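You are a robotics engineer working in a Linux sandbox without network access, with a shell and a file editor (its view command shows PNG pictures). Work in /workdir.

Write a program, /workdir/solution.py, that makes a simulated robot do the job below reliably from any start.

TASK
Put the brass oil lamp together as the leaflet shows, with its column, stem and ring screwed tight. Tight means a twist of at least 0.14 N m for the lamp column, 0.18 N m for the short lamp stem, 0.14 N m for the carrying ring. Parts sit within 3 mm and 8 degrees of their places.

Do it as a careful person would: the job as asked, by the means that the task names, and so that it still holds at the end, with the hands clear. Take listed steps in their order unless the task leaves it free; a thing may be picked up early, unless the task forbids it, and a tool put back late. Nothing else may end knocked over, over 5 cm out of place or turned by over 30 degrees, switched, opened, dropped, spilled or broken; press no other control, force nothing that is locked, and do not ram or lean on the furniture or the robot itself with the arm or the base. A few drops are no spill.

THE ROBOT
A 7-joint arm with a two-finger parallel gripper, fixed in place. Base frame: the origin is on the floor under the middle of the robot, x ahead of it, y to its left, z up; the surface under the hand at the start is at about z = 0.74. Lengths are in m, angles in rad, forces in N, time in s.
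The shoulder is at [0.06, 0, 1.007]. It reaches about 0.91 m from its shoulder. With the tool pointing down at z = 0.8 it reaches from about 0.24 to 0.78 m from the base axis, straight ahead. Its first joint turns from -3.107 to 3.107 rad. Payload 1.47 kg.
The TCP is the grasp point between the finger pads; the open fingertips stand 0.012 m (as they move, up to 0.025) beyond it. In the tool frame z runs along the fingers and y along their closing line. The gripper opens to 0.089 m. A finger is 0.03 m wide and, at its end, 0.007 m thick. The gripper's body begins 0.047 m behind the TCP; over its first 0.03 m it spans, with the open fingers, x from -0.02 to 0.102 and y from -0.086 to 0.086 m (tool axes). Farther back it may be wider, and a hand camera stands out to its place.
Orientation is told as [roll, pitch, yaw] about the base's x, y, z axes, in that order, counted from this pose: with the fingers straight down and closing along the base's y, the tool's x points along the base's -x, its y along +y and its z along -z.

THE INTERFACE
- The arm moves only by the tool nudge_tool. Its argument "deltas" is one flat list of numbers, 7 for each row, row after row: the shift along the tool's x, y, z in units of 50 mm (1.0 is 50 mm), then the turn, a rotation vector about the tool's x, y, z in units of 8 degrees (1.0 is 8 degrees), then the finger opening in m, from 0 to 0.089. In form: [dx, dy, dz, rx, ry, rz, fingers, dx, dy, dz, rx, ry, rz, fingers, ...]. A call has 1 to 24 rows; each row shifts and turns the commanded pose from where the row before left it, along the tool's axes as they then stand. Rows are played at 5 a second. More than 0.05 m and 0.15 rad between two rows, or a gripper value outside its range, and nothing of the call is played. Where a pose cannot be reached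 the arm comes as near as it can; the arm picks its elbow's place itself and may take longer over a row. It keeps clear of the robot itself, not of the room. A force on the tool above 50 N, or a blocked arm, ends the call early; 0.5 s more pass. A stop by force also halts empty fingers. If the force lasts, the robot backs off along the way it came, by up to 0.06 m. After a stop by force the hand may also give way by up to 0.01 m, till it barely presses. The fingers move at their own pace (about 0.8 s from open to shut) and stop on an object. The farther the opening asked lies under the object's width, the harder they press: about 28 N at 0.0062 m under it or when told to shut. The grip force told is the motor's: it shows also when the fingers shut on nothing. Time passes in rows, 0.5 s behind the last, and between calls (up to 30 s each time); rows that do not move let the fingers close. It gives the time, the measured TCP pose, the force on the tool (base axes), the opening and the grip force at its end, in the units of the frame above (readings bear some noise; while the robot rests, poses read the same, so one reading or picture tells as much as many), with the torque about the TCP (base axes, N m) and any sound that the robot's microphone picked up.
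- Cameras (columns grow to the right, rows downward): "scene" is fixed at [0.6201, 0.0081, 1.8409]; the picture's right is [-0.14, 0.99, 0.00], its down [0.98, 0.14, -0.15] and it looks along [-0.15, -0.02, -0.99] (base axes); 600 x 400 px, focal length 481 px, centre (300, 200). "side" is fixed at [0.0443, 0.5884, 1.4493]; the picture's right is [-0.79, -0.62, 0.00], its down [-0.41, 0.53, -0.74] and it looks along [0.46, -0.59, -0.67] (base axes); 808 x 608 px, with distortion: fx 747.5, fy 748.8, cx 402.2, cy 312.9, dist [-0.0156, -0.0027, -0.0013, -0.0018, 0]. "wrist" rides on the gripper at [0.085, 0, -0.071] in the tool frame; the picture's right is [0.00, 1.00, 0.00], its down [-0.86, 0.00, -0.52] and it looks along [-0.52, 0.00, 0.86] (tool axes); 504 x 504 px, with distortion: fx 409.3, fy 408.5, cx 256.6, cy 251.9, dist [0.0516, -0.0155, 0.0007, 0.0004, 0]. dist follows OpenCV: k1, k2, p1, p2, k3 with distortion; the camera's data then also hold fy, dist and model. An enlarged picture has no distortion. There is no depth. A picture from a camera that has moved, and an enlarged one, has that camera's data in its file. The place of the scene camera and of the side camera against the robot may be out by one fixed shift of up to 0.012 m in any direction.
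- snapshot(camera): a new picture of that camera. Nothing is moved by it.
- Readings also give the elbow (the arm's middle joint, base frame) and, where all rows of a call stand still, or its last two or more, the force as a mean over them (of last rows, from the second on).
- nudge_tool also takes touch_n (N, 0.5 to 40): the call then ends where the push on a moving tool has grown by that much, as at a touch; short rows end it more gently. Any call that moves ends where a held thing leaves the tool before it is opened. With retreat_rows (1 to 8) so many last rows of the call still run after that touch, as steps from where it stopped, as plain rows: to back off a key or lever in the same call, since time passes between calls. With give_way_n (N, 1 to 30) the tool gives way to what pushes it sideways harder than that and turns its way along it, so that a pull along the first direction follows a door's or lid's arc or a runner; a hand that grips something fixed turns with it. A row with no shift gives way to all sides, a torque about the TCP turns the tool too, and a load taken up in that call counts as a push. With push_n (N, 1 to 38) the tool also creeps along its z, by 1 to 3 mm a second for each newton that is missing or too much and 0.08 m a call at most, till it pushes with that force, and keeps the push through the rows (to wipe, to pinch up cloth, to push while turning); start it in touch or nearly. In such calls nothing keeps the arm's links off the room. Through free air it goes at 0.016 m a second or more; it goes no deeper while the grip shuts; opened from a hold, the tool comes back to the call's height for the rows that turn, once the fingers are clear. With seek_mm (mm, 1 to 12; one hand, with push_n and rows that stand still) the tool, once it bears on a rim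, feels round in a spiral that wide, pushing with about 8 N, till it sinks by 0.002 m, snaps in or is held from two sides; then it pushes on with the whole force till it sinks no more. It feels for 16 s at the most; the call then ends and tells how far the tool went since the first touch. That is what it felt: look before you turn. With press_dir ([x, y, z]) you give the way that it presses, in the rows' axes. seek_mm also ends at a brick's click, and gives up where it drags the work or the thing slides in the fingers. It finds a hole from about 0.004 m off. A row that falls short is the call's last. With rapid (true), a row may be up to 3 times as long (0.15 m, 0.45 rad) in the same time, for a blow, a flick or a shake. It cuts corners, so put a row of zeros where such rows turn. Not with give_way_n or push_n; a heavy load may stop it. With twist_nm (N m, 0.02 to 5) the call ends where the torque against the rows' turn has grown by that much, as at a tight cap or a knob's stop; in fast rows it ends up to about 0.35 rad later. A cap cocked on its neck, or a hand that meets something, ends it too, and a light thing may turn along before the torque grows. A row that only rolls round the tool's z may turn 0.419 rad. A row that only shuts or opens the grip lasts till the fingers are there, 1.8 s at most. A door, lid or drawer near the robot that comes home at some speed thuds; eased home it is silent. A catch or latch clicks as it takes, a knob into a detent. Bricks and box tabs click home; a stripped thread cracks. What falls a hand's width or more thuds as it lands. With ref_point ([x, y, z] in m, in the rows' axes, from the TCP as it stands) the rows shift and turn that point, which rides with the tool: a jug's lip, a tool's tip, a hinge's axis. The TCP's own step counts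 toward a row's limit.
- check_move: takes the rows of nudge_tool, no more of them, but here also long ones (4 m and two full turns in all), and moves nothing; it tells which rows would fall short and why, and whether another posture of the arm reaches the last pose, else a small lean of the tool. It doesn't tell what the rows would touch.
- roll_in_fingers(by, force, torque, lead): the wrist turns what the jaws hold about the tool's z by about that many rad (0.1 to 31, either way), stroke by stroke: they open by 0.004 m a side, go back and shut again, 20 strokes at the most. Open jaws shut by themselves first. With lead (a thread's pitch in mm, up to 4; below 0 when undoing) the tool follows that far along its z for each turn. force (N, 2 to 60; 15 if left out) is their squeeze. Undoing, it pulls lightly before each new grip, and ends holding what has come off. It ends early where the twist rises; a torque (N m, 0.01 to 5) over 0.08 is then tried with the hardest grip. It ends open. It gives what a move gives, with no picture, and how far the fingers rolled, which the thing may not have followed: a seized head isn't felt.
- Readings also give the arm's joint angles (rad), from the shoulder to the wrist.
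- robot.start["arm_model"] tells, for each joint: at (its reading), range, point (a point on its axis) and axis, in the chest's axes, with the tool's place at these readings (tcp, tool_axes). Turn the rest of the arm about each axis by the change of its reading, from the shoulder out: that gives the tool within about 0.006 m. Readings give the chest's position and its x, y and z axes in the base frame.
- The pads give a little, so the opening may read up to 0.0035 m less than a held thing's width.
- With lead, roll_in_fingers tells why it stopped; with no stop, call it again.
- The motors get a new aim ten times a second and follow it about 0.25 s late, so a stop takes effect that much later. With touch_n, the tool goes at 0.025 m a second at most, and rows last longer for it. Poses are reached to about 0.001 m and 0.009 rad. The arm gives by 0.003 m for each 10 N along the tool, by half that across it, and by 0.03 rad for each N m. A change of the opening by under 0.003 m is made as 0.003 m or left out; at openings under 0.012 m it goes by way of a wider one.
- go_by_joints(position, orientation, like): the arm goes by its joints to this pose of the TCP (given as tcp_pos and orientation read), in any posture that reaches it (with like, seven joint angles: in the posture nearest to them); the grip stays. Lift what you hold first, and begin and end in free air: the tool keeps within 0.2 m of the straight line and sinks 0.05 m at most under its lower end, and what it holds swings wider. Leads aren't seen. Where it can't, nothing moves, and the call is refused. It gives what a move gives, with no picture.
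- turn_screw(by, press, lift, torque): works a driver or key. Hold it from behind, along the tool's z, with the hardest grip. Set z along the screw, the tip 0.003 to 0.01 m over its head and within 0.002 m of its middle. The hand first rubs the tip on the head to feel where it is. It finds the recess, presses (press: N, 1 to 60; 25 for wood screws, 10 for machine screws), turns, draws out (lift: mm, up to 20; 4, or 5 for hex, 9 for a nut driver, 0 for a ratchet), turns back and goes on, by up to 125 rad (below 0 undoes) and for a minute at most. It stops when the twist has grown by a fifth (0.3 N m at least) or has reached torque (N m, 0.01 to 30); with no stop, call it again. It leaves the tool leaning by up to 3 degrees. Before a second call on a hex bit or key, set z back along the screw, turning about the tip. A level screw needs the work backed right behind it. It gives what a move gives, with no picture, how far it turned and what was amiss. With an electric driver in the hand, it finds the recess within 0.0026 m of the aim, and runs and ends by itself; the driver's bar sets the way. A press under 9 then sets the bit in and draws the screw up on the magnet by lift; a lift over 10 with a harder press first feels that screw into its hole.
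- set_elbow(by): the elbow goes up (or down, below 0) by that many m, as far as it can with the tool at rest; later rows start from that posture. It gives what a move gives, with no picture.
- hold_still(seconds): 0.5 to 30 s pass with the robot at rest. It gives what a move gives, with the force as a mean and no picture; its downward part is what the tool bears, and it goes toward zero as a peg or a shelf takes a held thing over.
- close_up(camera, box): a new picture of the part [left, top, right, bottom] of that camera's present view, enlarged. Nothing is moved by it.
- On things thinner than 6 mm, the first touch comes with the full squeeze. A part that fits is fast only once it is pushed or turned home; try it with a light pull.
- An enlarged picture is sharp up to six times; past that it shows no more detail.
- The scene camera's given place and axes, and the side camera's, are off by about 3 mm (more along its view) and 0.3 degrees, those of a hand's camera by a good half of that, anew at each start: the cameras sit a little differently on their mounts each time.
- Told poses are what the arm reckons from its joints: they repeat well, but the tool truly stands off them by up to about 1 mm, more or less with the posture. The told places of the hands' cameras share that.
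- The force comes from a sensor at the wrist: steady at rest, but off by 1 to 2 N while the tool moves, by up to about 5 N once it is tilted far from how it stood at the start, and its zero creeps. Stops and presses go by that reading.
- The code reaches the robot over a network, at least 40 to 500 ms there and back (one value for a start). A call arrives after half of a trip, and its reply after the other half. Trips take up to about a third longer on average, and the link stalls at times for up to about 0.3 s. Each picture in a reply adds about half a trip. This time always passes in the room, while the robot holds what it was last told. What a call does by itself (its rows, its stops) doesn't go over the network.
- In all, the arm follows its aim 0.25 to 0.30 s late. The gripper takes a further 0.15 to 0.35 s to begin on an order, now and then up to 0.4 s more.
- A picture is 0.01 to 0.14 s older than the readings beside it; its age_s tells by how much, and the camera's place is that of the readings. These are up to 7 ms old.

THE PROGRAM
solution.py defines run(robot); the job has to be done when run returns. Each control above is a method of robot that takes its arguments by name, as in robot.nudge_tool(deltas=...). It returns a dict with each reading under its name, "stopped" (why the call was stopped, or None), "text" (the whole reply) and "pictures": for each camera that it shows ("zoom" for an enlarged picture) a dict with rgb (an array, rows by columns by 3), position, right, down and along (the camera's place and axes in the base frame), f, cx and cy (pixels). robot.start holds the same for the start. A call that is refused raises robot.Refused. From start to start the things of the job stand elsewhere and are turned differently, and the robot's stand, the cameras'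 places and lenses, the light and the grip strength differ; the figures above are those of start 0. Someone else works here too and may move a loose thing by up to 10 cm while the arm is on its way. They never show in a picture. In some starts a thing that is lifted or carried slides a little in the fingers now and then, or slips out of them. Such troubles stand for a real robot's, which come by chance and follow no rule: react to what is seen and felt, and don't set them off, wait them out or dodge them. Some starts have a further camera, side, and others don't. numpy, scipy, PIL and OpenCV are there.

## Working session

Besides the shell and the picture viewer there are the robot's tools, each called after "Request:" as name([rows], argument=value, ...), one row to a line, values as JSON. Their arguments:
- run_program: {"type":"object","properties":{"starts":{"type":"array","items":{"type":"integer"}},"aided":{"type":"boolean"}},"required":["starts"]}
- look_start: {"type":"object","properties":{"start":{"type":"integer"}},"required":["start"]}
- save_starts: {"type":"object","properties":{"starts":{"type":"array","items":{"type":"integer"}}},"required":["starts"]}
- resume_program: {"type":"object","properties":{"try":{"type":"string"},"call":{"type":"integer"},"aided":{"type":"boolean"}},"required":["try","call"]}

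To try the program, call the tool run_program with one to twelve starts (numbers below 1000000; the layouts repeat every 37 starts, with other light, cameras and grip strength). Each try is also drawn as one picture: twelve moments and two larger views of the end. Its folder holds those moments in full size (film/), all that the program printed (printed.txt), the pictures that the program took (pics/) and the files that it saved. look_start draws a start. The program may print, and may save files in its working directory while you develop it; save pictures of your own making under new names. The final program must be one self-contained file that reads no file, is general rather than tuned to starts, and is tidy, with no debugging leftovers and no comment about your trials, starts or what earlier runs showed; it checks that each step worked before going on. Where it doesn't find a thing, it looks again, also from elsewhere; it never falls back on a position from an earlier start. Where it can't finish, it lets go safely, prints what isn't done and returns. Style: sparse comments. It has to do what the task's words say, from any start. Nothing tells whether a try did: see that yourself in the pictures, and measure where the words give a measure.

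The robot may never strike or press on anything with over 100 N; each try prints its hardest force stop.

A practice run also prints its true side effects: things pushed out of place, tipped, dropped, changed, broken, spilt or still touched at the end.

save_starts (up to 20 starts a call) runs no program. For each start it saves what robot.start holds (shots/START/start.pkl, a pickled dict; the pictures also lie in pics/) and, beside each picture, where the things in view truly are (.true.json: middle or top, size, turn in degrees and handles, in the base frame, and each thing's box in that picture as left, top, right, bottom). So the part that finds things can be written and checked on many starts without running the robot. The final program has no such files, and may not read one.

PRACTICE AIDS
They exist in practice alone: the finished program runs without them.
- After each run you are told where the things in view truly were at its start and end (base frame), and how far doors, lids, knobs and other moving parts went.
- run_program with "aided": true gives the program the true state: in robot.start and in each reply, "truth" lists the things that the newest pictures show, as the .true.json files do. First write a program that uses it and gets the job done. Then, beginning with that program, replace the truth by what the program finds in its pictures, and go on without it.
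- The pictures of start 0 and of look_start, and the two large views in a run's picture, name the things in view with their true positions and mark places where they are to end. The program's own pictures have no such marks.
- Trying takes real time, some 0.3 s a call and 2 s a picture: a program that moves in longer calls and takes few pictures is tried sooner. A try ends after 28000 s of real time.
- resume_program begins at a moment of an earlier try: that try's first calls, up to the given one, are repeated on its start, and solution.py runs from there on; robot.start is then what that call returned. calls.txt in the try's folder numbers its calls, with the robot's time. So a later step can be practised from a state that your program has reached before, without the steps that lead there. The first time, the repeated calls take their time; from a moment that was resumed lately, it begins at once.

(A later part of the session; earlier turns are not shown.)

View /workdir/view/a.png

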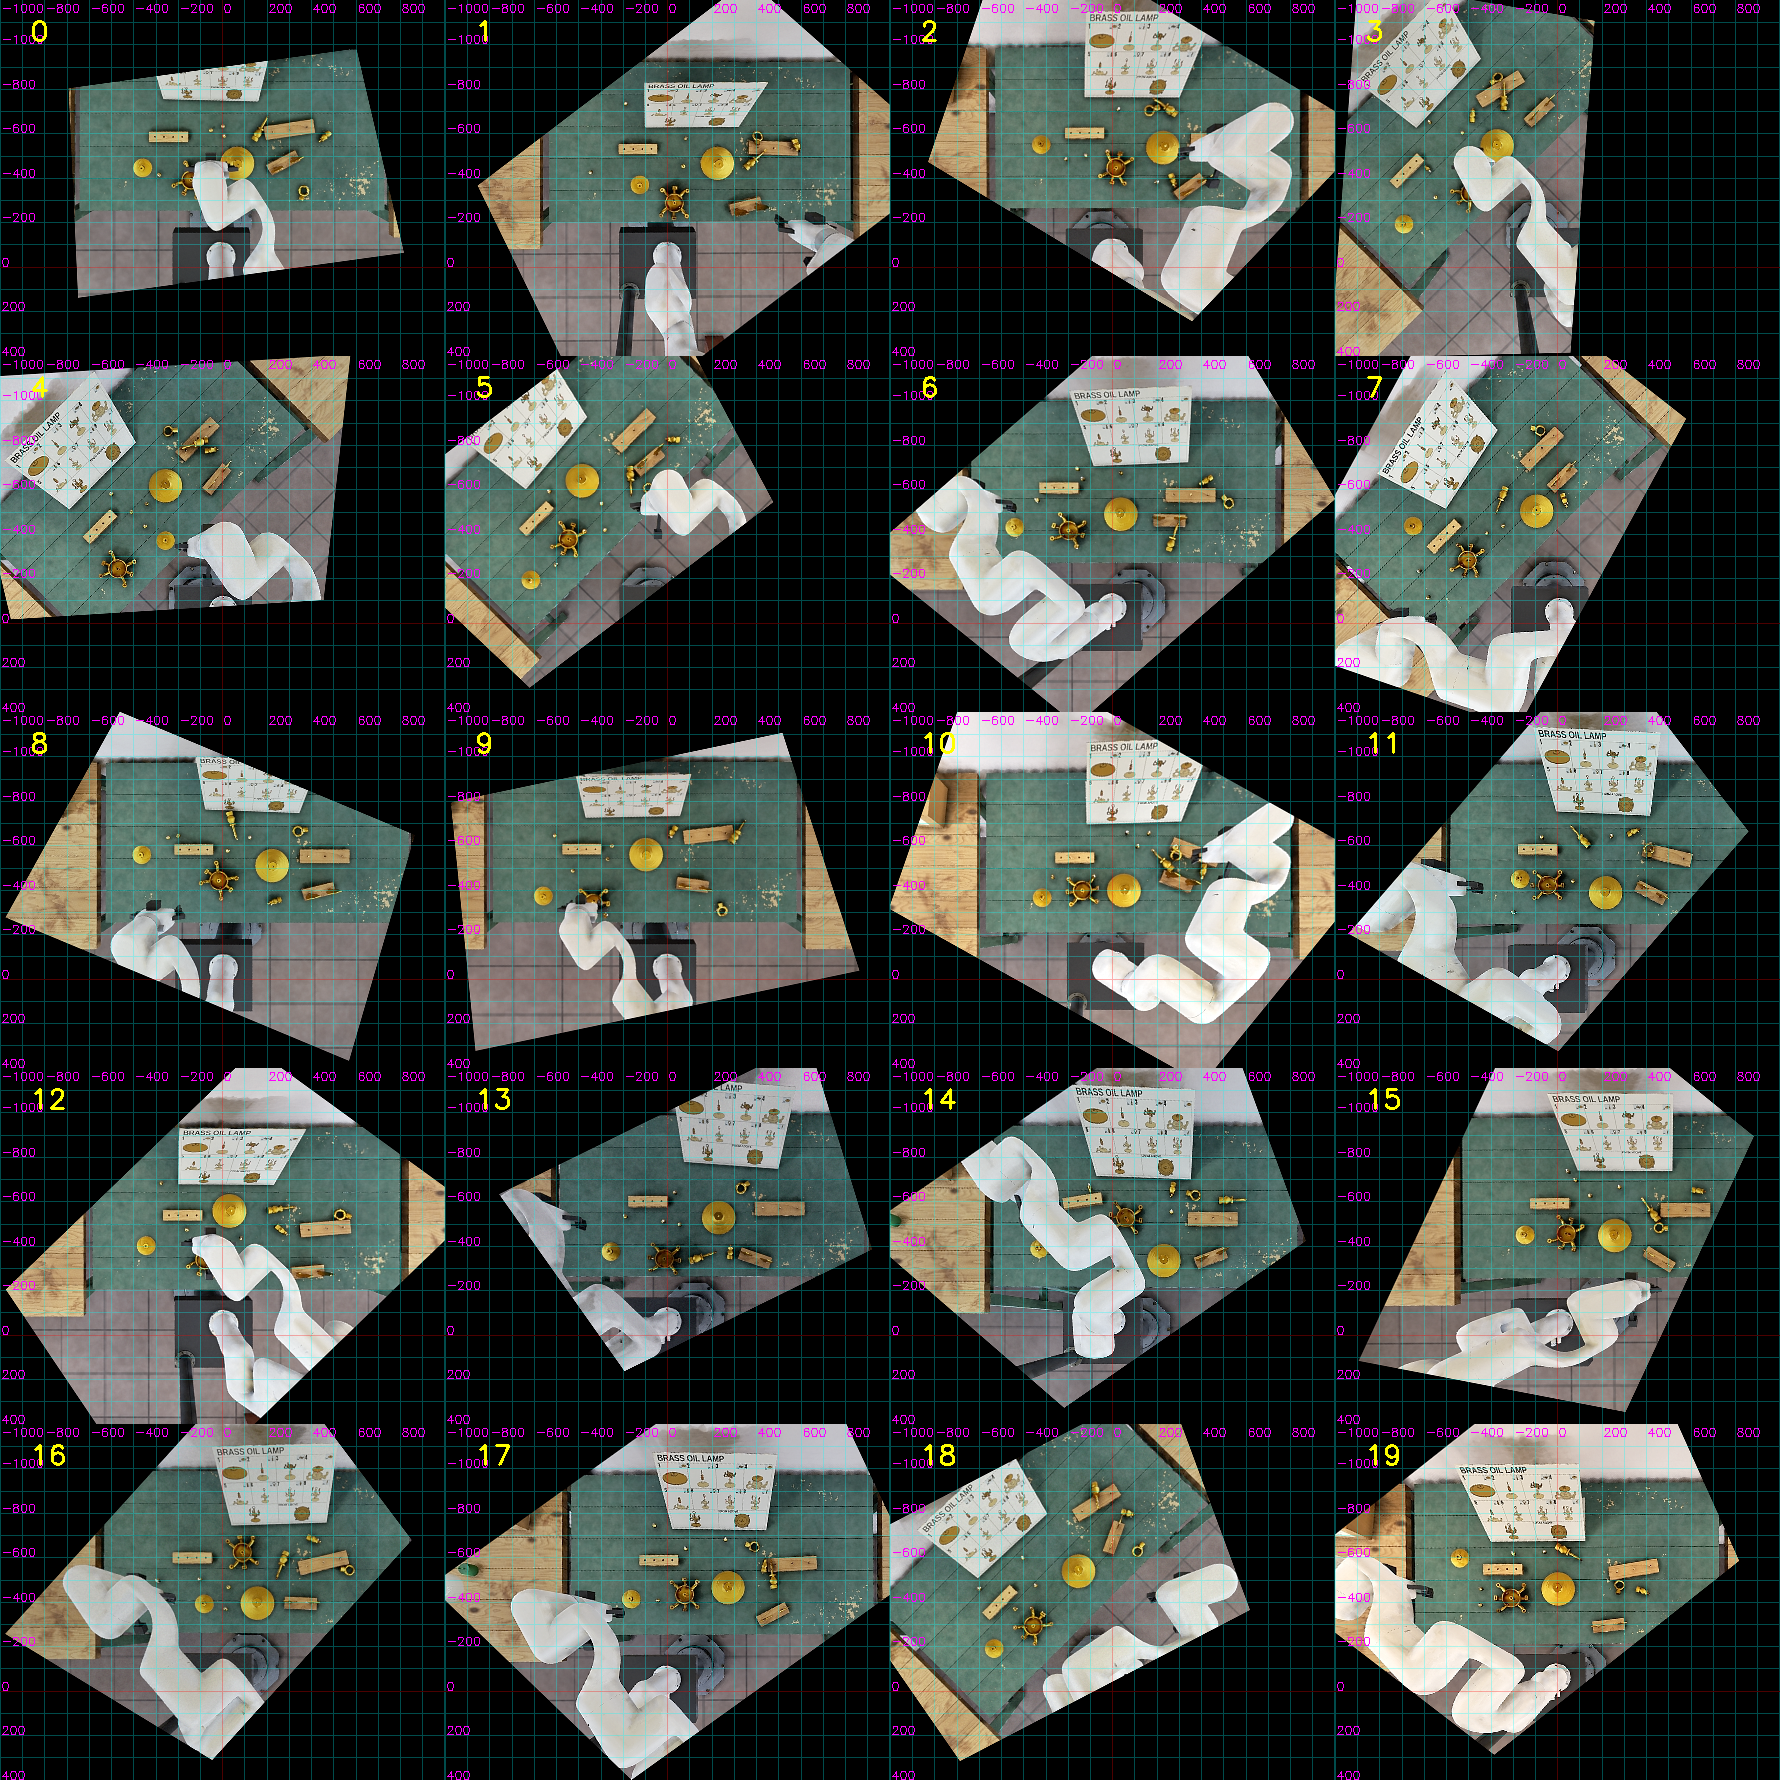

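```bash
cd /workdir; ls; ls dev view runs shots | head -150; cat dev/ex.py
```

```text
dev
pics
runs
shots
solution.py
start0
view
dev:
__pycache__
ex.py
geo.pkl
grid.py
sheet.py
summ.py

runs:
002_start0
003_start1
004_start0
005_start0
006_start0
007_start0
008_start0
009_start0
010_start0
011_start0
012_start0
013_start0
014_start0
015_start4

shots:
0
1
10
11
12
13
14
15
16
17
18
19
2
3
4
5
6
7
8
9

view:
a.png
b.png
scenes0.png
scenes18.png
scenes9.png
sides1.png
sides10.png
import numpy as np, pickle, time, os, sys, cv2
from scipy.spatial.transform import Rotation as Ro
np.set_printoptions(precision=4,suppress=True,linewidth=160)
R0=np.diag([-1,1,-1.]); Z=np.array([0,0,1.])
def unit(v): v=np.asarray(v,float); return v/np.linalg.norm(v)
def pose(R,p):
    T=np.eye(4);T[:3,:3]=R;T[:3,3]=p;return T
def rv(v): return Ro.from_rotvec(v).as_matrix()
def tcp(r): return pose(Ro.from_euler('xyz',r['orientation']).as_matrix()@R0,r['tcp_pos'])
def frame(z,xh,p):
    z=unit(z);x=unit(xh-np.dot(xh,z)*z);return pose(np.c_[x,np.cross(z,x),z],p)
class Kin:
    def __init__(s,start):
        m=start['arm_model'];s.at=np.array(m['at']);s.lim=np.array(m['range'])
        c=np.array(start['chest position']);s.pt=np.array(m['point'])+c;s.ax=np.array([unit(a) for a in m['axis']])
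        s.T0=pose(Ro.from_matrix(np.array(m['tool_axes']).T).as_matrix(),np.array(m['tcp'])+c)
    def fk(s,q):
        T=np.eye(4);A=[];P=[]
        for i in range(7):
            A.append(T[:3,:3]@s.ax[i]);P.append(T[:3,:3]@s.pt[i]+T[:3,3])
            R=rv(s.ax[i]*(q[i]-s.at[i]));T=T@pose(R,s.pt[i]-R@s.pt[i])
        return T@s.T0,np.array(A),np.array(P)
    def ik(s,T,q):
        q=np.array(q,float)
        for it in range(80):
            F,A,P=s.fk(q);e=np.r_[T[:3,3]-F[:3,3],0.3*Ro.from_matrix(T[:3,:3]@F[:3,:3].T).as_rotvec()]
            if np.linalg.norm(e)<2e-4: return q
            J=np.r_[np.cross(A,F[:3,3]-P).T,0.3*A.T]
            d=J.T@np.linalg.solve(J@J.T+1e-3*np.eye(6),e);d*=min(1,0.4/np.abs(d).max())
            q=np.clip(q+d,s.lim[:,0]+0.1,s.lim[:,1]-0.1)
        return None
CAM=frame([-0.5172,0,0.8559],np.array([0,1.,0]),[0.085,0,-0.0715])
class Bot:
    def __init__(s,robot):
        s.r=robot;s.last=robot.start;s.g=s.last['grip_width'] if s.last['grip_force']<5 else 0
        if s.g>0.088: s.g=0.089
        s.k=Kin(robot.start) if 'arm_model' in robot.start else None
        s.shots=[]
    @property
    def T(s): return tcp(s.last)
    @property
    def q(s): return np.array(s.last['joint angles'])
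    def show(s,tag=''):
        r=s.last;print(tag,'t',r['time_s'],r['tcp_pos'],r['orientation'],'F',r['ft_force'],r.get('mean force'),'M',r['wrist_torque'],'w',r['grip_width'],r['grip_force'],r['stopped'],{k:v for k,v in r.items() if k not in('stopped','text','time_s','tcp_pos','orientation','ft_force','wrist_torque','grip_width','grip_force','joint angles','elbow',"joints allow a turn about the tool's z of",'chest position','chest axes','pictures','mean force','truth','arm_model')})
    def rows(s,A,B,step=0.02,ang=0.12):
        w=Ro.from_matrix(A[:3,:3].T@B[:3,:3]).as_rotvec();d=B[:3,3]-A[:3,3]
        n=int(max(1,np.ceil(np.linalg.norm(d)/step),np.ceil(np.linalg.norm(w)/ang)))
        return [[*((A[:3,:3]@rv(w*i/n)).T@d/n/0.05),*(w/n/np.radians(8)),s.g] for i in range(n)]
    def play(s,rows,**kw):
        for i in range(0,len(rows),24):
            s.last=s.r.nudge_tool(deltas=[float(x) for r in rows[i:i+24] for x in r],**kw)
            if s.last['stopped']: break
        return s.last
    def move(s,T,step=0.02,ang=0.12,still=2,**kw):
        return s.play(s.rows(s.T,T,step,ang)+[[0]*6+[s.g]]*still,**kw)
    def shift(s,d,**kw):
        T=s.T;T[:3,3]+=d;return s.move(T,**kw)
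    def grip(s,g,n=3):
        s.g=g;return s.play([[0]*6+[g]]*n)
    def still(s,t=0.5):
        s.last=s.r.hold_still(seconds=t);return s.last
    def goj(s,T):
        az=np.arctan2(T[1,3],T[0,3]-0.06);best=None
        for q5 in (0,1.5,-1.5):
          for q7 in (-2.2,0,2.2):
            q=s.k.ik(T,[az,0.2,0,1.8,q5,1.2,q7])
            if q is not None:
                c=abs(q[2])+0.5*abs(q[4])+0.3*abs(q[6])+0.2*np.abs(q-s.q).sum()
                if best is None or c<best[0]: best=(c,q)
        if best is None: raise RuntimeError('no ik')
        s.last=s.r.go_by_joints(position=[float(x) for x in T[:3,3]],orientation=[float(x) for x in Ro.from_matrix(T[:3,:3]@R0).as_euler('xyz')],like=[float(x) for x in best[1]])
        return s.last
    def zoom(s,p,rad,cam='wrist',name=None):
        if cam=='wrist':
            C=s.T@CAM;f,cx,cy=409.,256.6,251.9;W,H=504,504
        else:
            c=s.fixed[cam];C=pose(np.c_[c['right'],c['down'],c['along']],c['position']);f,cx,cy=c['f'],c['cx'],c['cy'];H,W=c['rgb'].shape[:2]
        v=C[:3,:3].T@(np.array(p)-C[:3,3]);u=np.array([cx,cy])+f*v[:2]/v[2];h=f*rad/v[2]
        box=[int(max(0,u[0]-h)),int(max(0,u[1]-h)),int(min(W,u[0]+h)),int(min(H,u[1]+h))]
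        z=s.r.close_up(camera=cam,box=box)['pictures']['zoom'];z['T']=s.T;z['name']=name;z['cam']=cam
        s.shots.append(z);return z
    def save(s): pickle.dump(s.shots,open('shots.pkl','wb'))
def view(p,dist,az,el):
    """tool pose whose camera looks at p from azimuth az, elevation el; camera on the low side if el<0 flips"""
    d=np.array([np.cos(az)*np.cos(el),np.sin(az)*np.cos(el),np.sin(el)])
    return d
def campose(c,along,right): return frame(along,np.array(right,float),c)@np.linalg.inv(CAM)
class Kin2:
    def __init__(s,start):
        m=start['arm_model'];s.at=np.array(m['at']);s.lim=np.array(m['range'])
        c=np.array(start['chest position']);s.pt=np.array(m['point'])+c;s.ax=np.array([unit(a) for a in m['axis']])
        s.T0=pose(Ro.from_matrix(np.array(m['tool_axes']).T).as_matrix(),np.array(m['tcp'])+c)
        s.K=np.array([np.cross(np.eye(3),a) for a in s.ax]);s.K2=s.K@s.K
    def fk(s,Q):
        N=len(Q);R=np.broadcast_to(np.eye(3),(N,3,3));t=np.zeros((N,3));A=np.empty((N,7,3));P=np.empty((N,7,3))
        d=Q-s.at;sn,cs=np.sin(d),1-np.cos(d)
        for i in range(7):
            A[:,i]=R@s.ax[i];P[:,i]=R@s.pt[i]+t
            R=R@(np.eye(3)+sn[:,i,None,None]*s.K[i]+cs[:,i,None,None]*s.K2[i]);t=P[:,i]-R@s.pt[i]
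        return R@s.T0[:3,:3],R@s.T0[:3,3]+t,A,P
    def ik(s,T,Q,n=50):
        Q=np.array(Q,float)
        for it in range(n):
            R,p,A,P=s.fk(Q);e=np.c_[T[:,:3,3]-p,0.3*Ro.from_matrix(T[:,:3,:3]@R.transpose(0,2,1)).as_rotvec()]
            J=np.concatenate([np.cross(A,p[:,None]-P),0.3*A],2)
            lo,hi=s.lim[:,0]+0.15,s.lim[:,1]-0.15
            W=np.where((Q<=lo)|(Q>=hi),0.05,1.)
            J=J*W[:,:,None]
            d=(J@np.linalg.solve(J.transpose(0,2,1)@J+5e-4*np.eye(6),e[:,:,None]))[:,:,0]*W
            d*=np.minimum(1,0.4/(np.abs(d).max(1)+1e-9))[:,None]
            Q=np.clip(Q+d,lo,hi)
        return Q,np.linalg.norm(e,axis=1)
def goj(s,T):
    az=np.arctan2(T[1,3],T[0,3]-0.06)
    S=np.array([[az-0.6*q3,0.2,q3,1.8,q5,1.2,q7] for q3 in(-0.9,0,0.9) for q5 in(-1.5,0,1.5) for q7 in(-2.4,0,2.4)])
    Q,e=s.k2.ik(np.repeat(T[None],len(S),0),S)
    c=abs(Q[:,2])+0.5*abs(Q[:,4])+0.3*abs(Q[:,6])+0.2*np.abs(Q-s.q).sum(1)+100*(e>1e-3)
    for i in np.argsort(c)[:3]:
        if c[i]>100: break
        try:
            s.last=s.r.go_by_joints(position=[float(x) for x in T[:3,3]],orientation=[float(x) for x in Ro.from_matrix(T[:3,:3]@R0).as_euler('xyz')],like=[float(x) for x in Q[i]])
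            return s.last
        except s.r.Refused as ex: print('refused',ex)
    raise RuntimeError('no ik')
Bot.goj=goj
_init=Bot.__init__
def init(s,robot):
    _init(s,robot)
    st=pickle.load(open('/workdir/shots/0/start.pkl','rb'))
    s.k2=Kin2(robot.start if 'arm_model' in robot.start else st);s.fixed=robot.start['pictures'] or st['pictures']
Bot.__init__=init
def iks(b,Ts):
    Ts=np.array(Ts);out=[]
    S0=np.array([[-0.6*q3,0.2,q3,1.8,q5,q6,q7] for q3 in(-0.7,0.7) for q5,q6 in((-1.5,1),(0,1.2),(1.5,1),(0,-0.5)) for q7 in(-2.,0,2.)])
    S=np.repeat(S0[None],len(Ts),0);S[:,:,0]+=np.arctan2(Ts[:,1,3],Ts[:,0,3]-0.06)[:,None]
    Q,e=b.k2.ik(np.repeat(Ts,len(S0),0),S.reshape(-1,7))
    c=abs(Q[:,2])+0.5*abs(Q[:,4])+0.3*abs(Q[:,6])+3*np.maximum(0,0.8-Q[:,3])+3*np.maximum(0,Q[:,3]-2.5)+100*(e>1e-3)
    c=c.reshape(len(Ts),-1);i=c.argmin(1);return Q.reshape(len(Ts),-1,7)[np.arange(len(Ts)),i],c.min(1)
def gq(b,T,q):
    b.last=b.r.go_by_joints(position=[float(x) for x in T[:3,3]],orientation=[float(x) for x in Ro.from_matrix(T[:3,:3]@R0).as_euler('xyz')],like=[float(x) for x in q])
def up(T,d):
    T=T.copy();T[:3,3]+=d if np.ndim(d) else d*Z;return T
def Rz(a): return pose(rv(Z*a),np.zeros(3))
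def full(b): return b.r.close_up(camera='wrist',box=[0,0,504,504])
def turn(b,a,rate=0.4,lead=0.00125,still=0,**kw):
    n=int(np.ceil(abs(a)/rate));return b.play([[0,0,lead*a/n/2/np.pi/0.05,0,0,a/n/np.radians(8),b.g]]*n+[[0]*6+[b.g]]*still,**kw)
def tr(b,names=('lamp foot','lamp column')):
    r=b.r.close_up(camera='scene',box=[0,0,600,400]);print('   ',[(x['name'].split()[-1],x['centre'],x['yaw'],x['tilt']) for x in r['truth'] if x['name'] in names])
```

```bash
cd /workdir; cat dev/grid.py dev/summ.py dev/sheet.py; cat solution.py; ls shots/0 shots/0/pics
```

```text
import sys;sys.path.insert(0,'/workdir/dev')
from ex import *
from sheet import sheet
def proj(z,P):
    P=np.asarray(P,float)-z['position'];d=P@z['along']
    return np.stack([z['cx']+z['f']*(P@z['right'])/d-0.5,z['cy']+z['f']*(P@z['down'])/d-0.5],-1)
def rect(z,o,u,v,ru,rv_,res,grid=0.01,lab=2,gain=1):
    us=np.arange(ru[0],ru[1],res);vs=np.arange(rv_[0],rv_[1],res)
    P=np.asarray(o)+us[None,:,None]*u+vs[:,None,None]*v
    m=proj(z,P).astype(np.float32)
    im=cv2.remap(z['rgb'][:,:,::-1].copy(),m[...,0],m[...,1],cv2.INTER_CUBIC)
    im=(255*(im/255.)**(1/gain)).astype(np.uint8);ov=im.copy()
    for k in range(int(np.ceil(ru[0]/grid)),int(ru[1]/grid)+1):
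        x=int(round((k*grid-ru[0])/res));cv2.line(ov,(x,0),(x,im.shape[0]),(0,0,255) if k==0 else (255,255,0),1)
        if k%lab==0: cv2.putText(im,'%g'%round(k*grid*1000,1),(x+1,12),0,0.4,(255,0,255),1);cv2.putText(ov,'%g'%round(k*grid*1000,1),(x+1,12),0,0.4,(255,0,255),1)
    for k in range(int(np.ceil(rv_[0]/grid)),int(rv_[1]/grid)+1):
        y=int(round((k*grid-rv_[0])/res));cv2.line(ov,(0,y),(im.shape[1],y),(0,0,255) if k==0 else (255,255,0),1)
        if k%lab==0: cv2.putText(im,'%g'%round(k*grid*1000,1),(1,y-1),0,0.4,(255,0,255),1);cv2.putText(ov,'%g'%round(k*grid*1000,1),(1,y-1),0,0.4,(255,0,255),1)
    return cv2.addWeighted(im,0.7,ov,0.3,0)
def back(z,uv,h):
    d=z['along']+z['right']*(uv[0]+0.5-z['cx'])/z['f']+z['down']*(uv[1]+0.5-z['cy'])/z['f']
    return z['position']+d*(h-z['position'][2])/d[2]
def side(z,c,a,ru,rv_,res,grid=0.005,lab=1):
    v=np.array(c)-z['position'];u=unit(np.cross(a,v));return rect(z,c,u,a,ru,rv_,res,grid,lab,gain=1.5)
def hcat(ims):
    H=max(i.shape[0] for i in ims);return np.hstack([np.pad(i,((0,H-i.shape[0]),(0,4),(0,0))) for i in ims])
import json,pickle,glob,sys,numpy as np,cv2
def truth(s):
    T=[]
    for c in ('scene','side','wrist'):
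        try: t=json.load(open(f'/workdir/shots/{s}/pics/000_{c}.true.json'))['things']
        except FileNotFoundError: continue
        for x in t:
            if not any(y['name']==x['name'] and y['centre']==x['centre'] for y in T): T.append(x)
    return T
if __name__=='__main__':
  for s in range(20):
    T=truth(s)
    f=lambda x:f"({x['centre'][0]:.2f},{x['centre'][1]:.2f},{x['centre'][2]:.3f}) r{np.hypot(*x['centre'][:2]):.2f} y{x['yaw']:.0f} t{x['tilt']}"
    print('---',s)
    print('  ',' | '.join(x['name'].split()[-1]+' '+f(x) for x in T if x['name'] in('lamp column','short lamp stem','carrying ring')))
    print('  ',' | '.join(x['name'].split()[-1]+f" ({x['centre'][0]:.2f},{x['centre'][1]:.2f}) r{np.hypot(*x['centre'][:2]):.2f} y{x['yaw']:.0f}" for x in T if x['name'] in('lamp foot','four-beaked oil font','font lid','shade block','peg board','leaflet')))
    print('   wicks',' | '.join(f"r{np.hypot(*x['centre'][:2]):.2f} t{x['tilt']}" for x in T if x['name'] in('wick holder',)), {tuple(x['size']) for x in T if x['name']=='lamp column'}, {x['foot_top_z'][0] for x in T if x['name']=='lamp foot'})
import sys,pickle,cv2,numpy as np,glob
def sheet(ims,out,cols=3,size=504):
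    L=[]
    for im in ims:
        h,w=im.shape[:2];k=size/max(h,w);im=cv2.resize(im,(int(w*k),int(h*k)),interpolation=cv2.INTER_AREA if k<1 else cv2.INTER_CUBIC)
        c=np.zeros((size,size,3),np.uint8);c[:im.shape[0],:im.shape[1]]=im;L.append(c)
    while len(L)%cols: L.append(np.zeros_like(L[0]))
    cv2.imwrite(out,np.vstack([np.hstack(L[i:i+cols]) for i in range(0,len(L),cols)]))
if __name__=='__main__':
    fs=sys.argv[4:];ims=[]
    for f in fs:
        im=cv2.imread(f);cv2.putText(im,f.split('/')[-1][:-4],(4,16),0,0.5,(255,255,255),1);ims.append(im)
    sheet(ims,sys.argv[1],int(sys.argv[2]),int(sys.argv[3]))
import sys; sys.path.insert(0,'/workdir/dev')
from ex import *
def run(robot):
    b=Bot(robot)
    tr=robot.start['truth']
    def get(n): return [t for t in tr if t['name']==n]
    print(get('lamp shade'),get('leaflet'),get('lamp foot'))
    for s in get('lamp shade'): b.zoom(s['centre'],0.055,'side','shade')
    b.zoom(get('lamp foot')[0]['centre'],0.08,'side','foot')
    for box in([440,50,808,330],[440,160,640,300],[560,190,760,330],[600,110,808,260]):
        z=robot.close_up(camera='side',box=box)['pictures']['zoom'];z['name']='leaf';b.shots.append(z)
    b.save()
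shots/0:
pics
start.pkl

shots/0/pics:
000_scene.json
000_scene.png
000_scene.true.json
000_side.json
000_side.png
000_side.true.json
000_wrist.json
000_wrist.png
000_wrist.true.json
```

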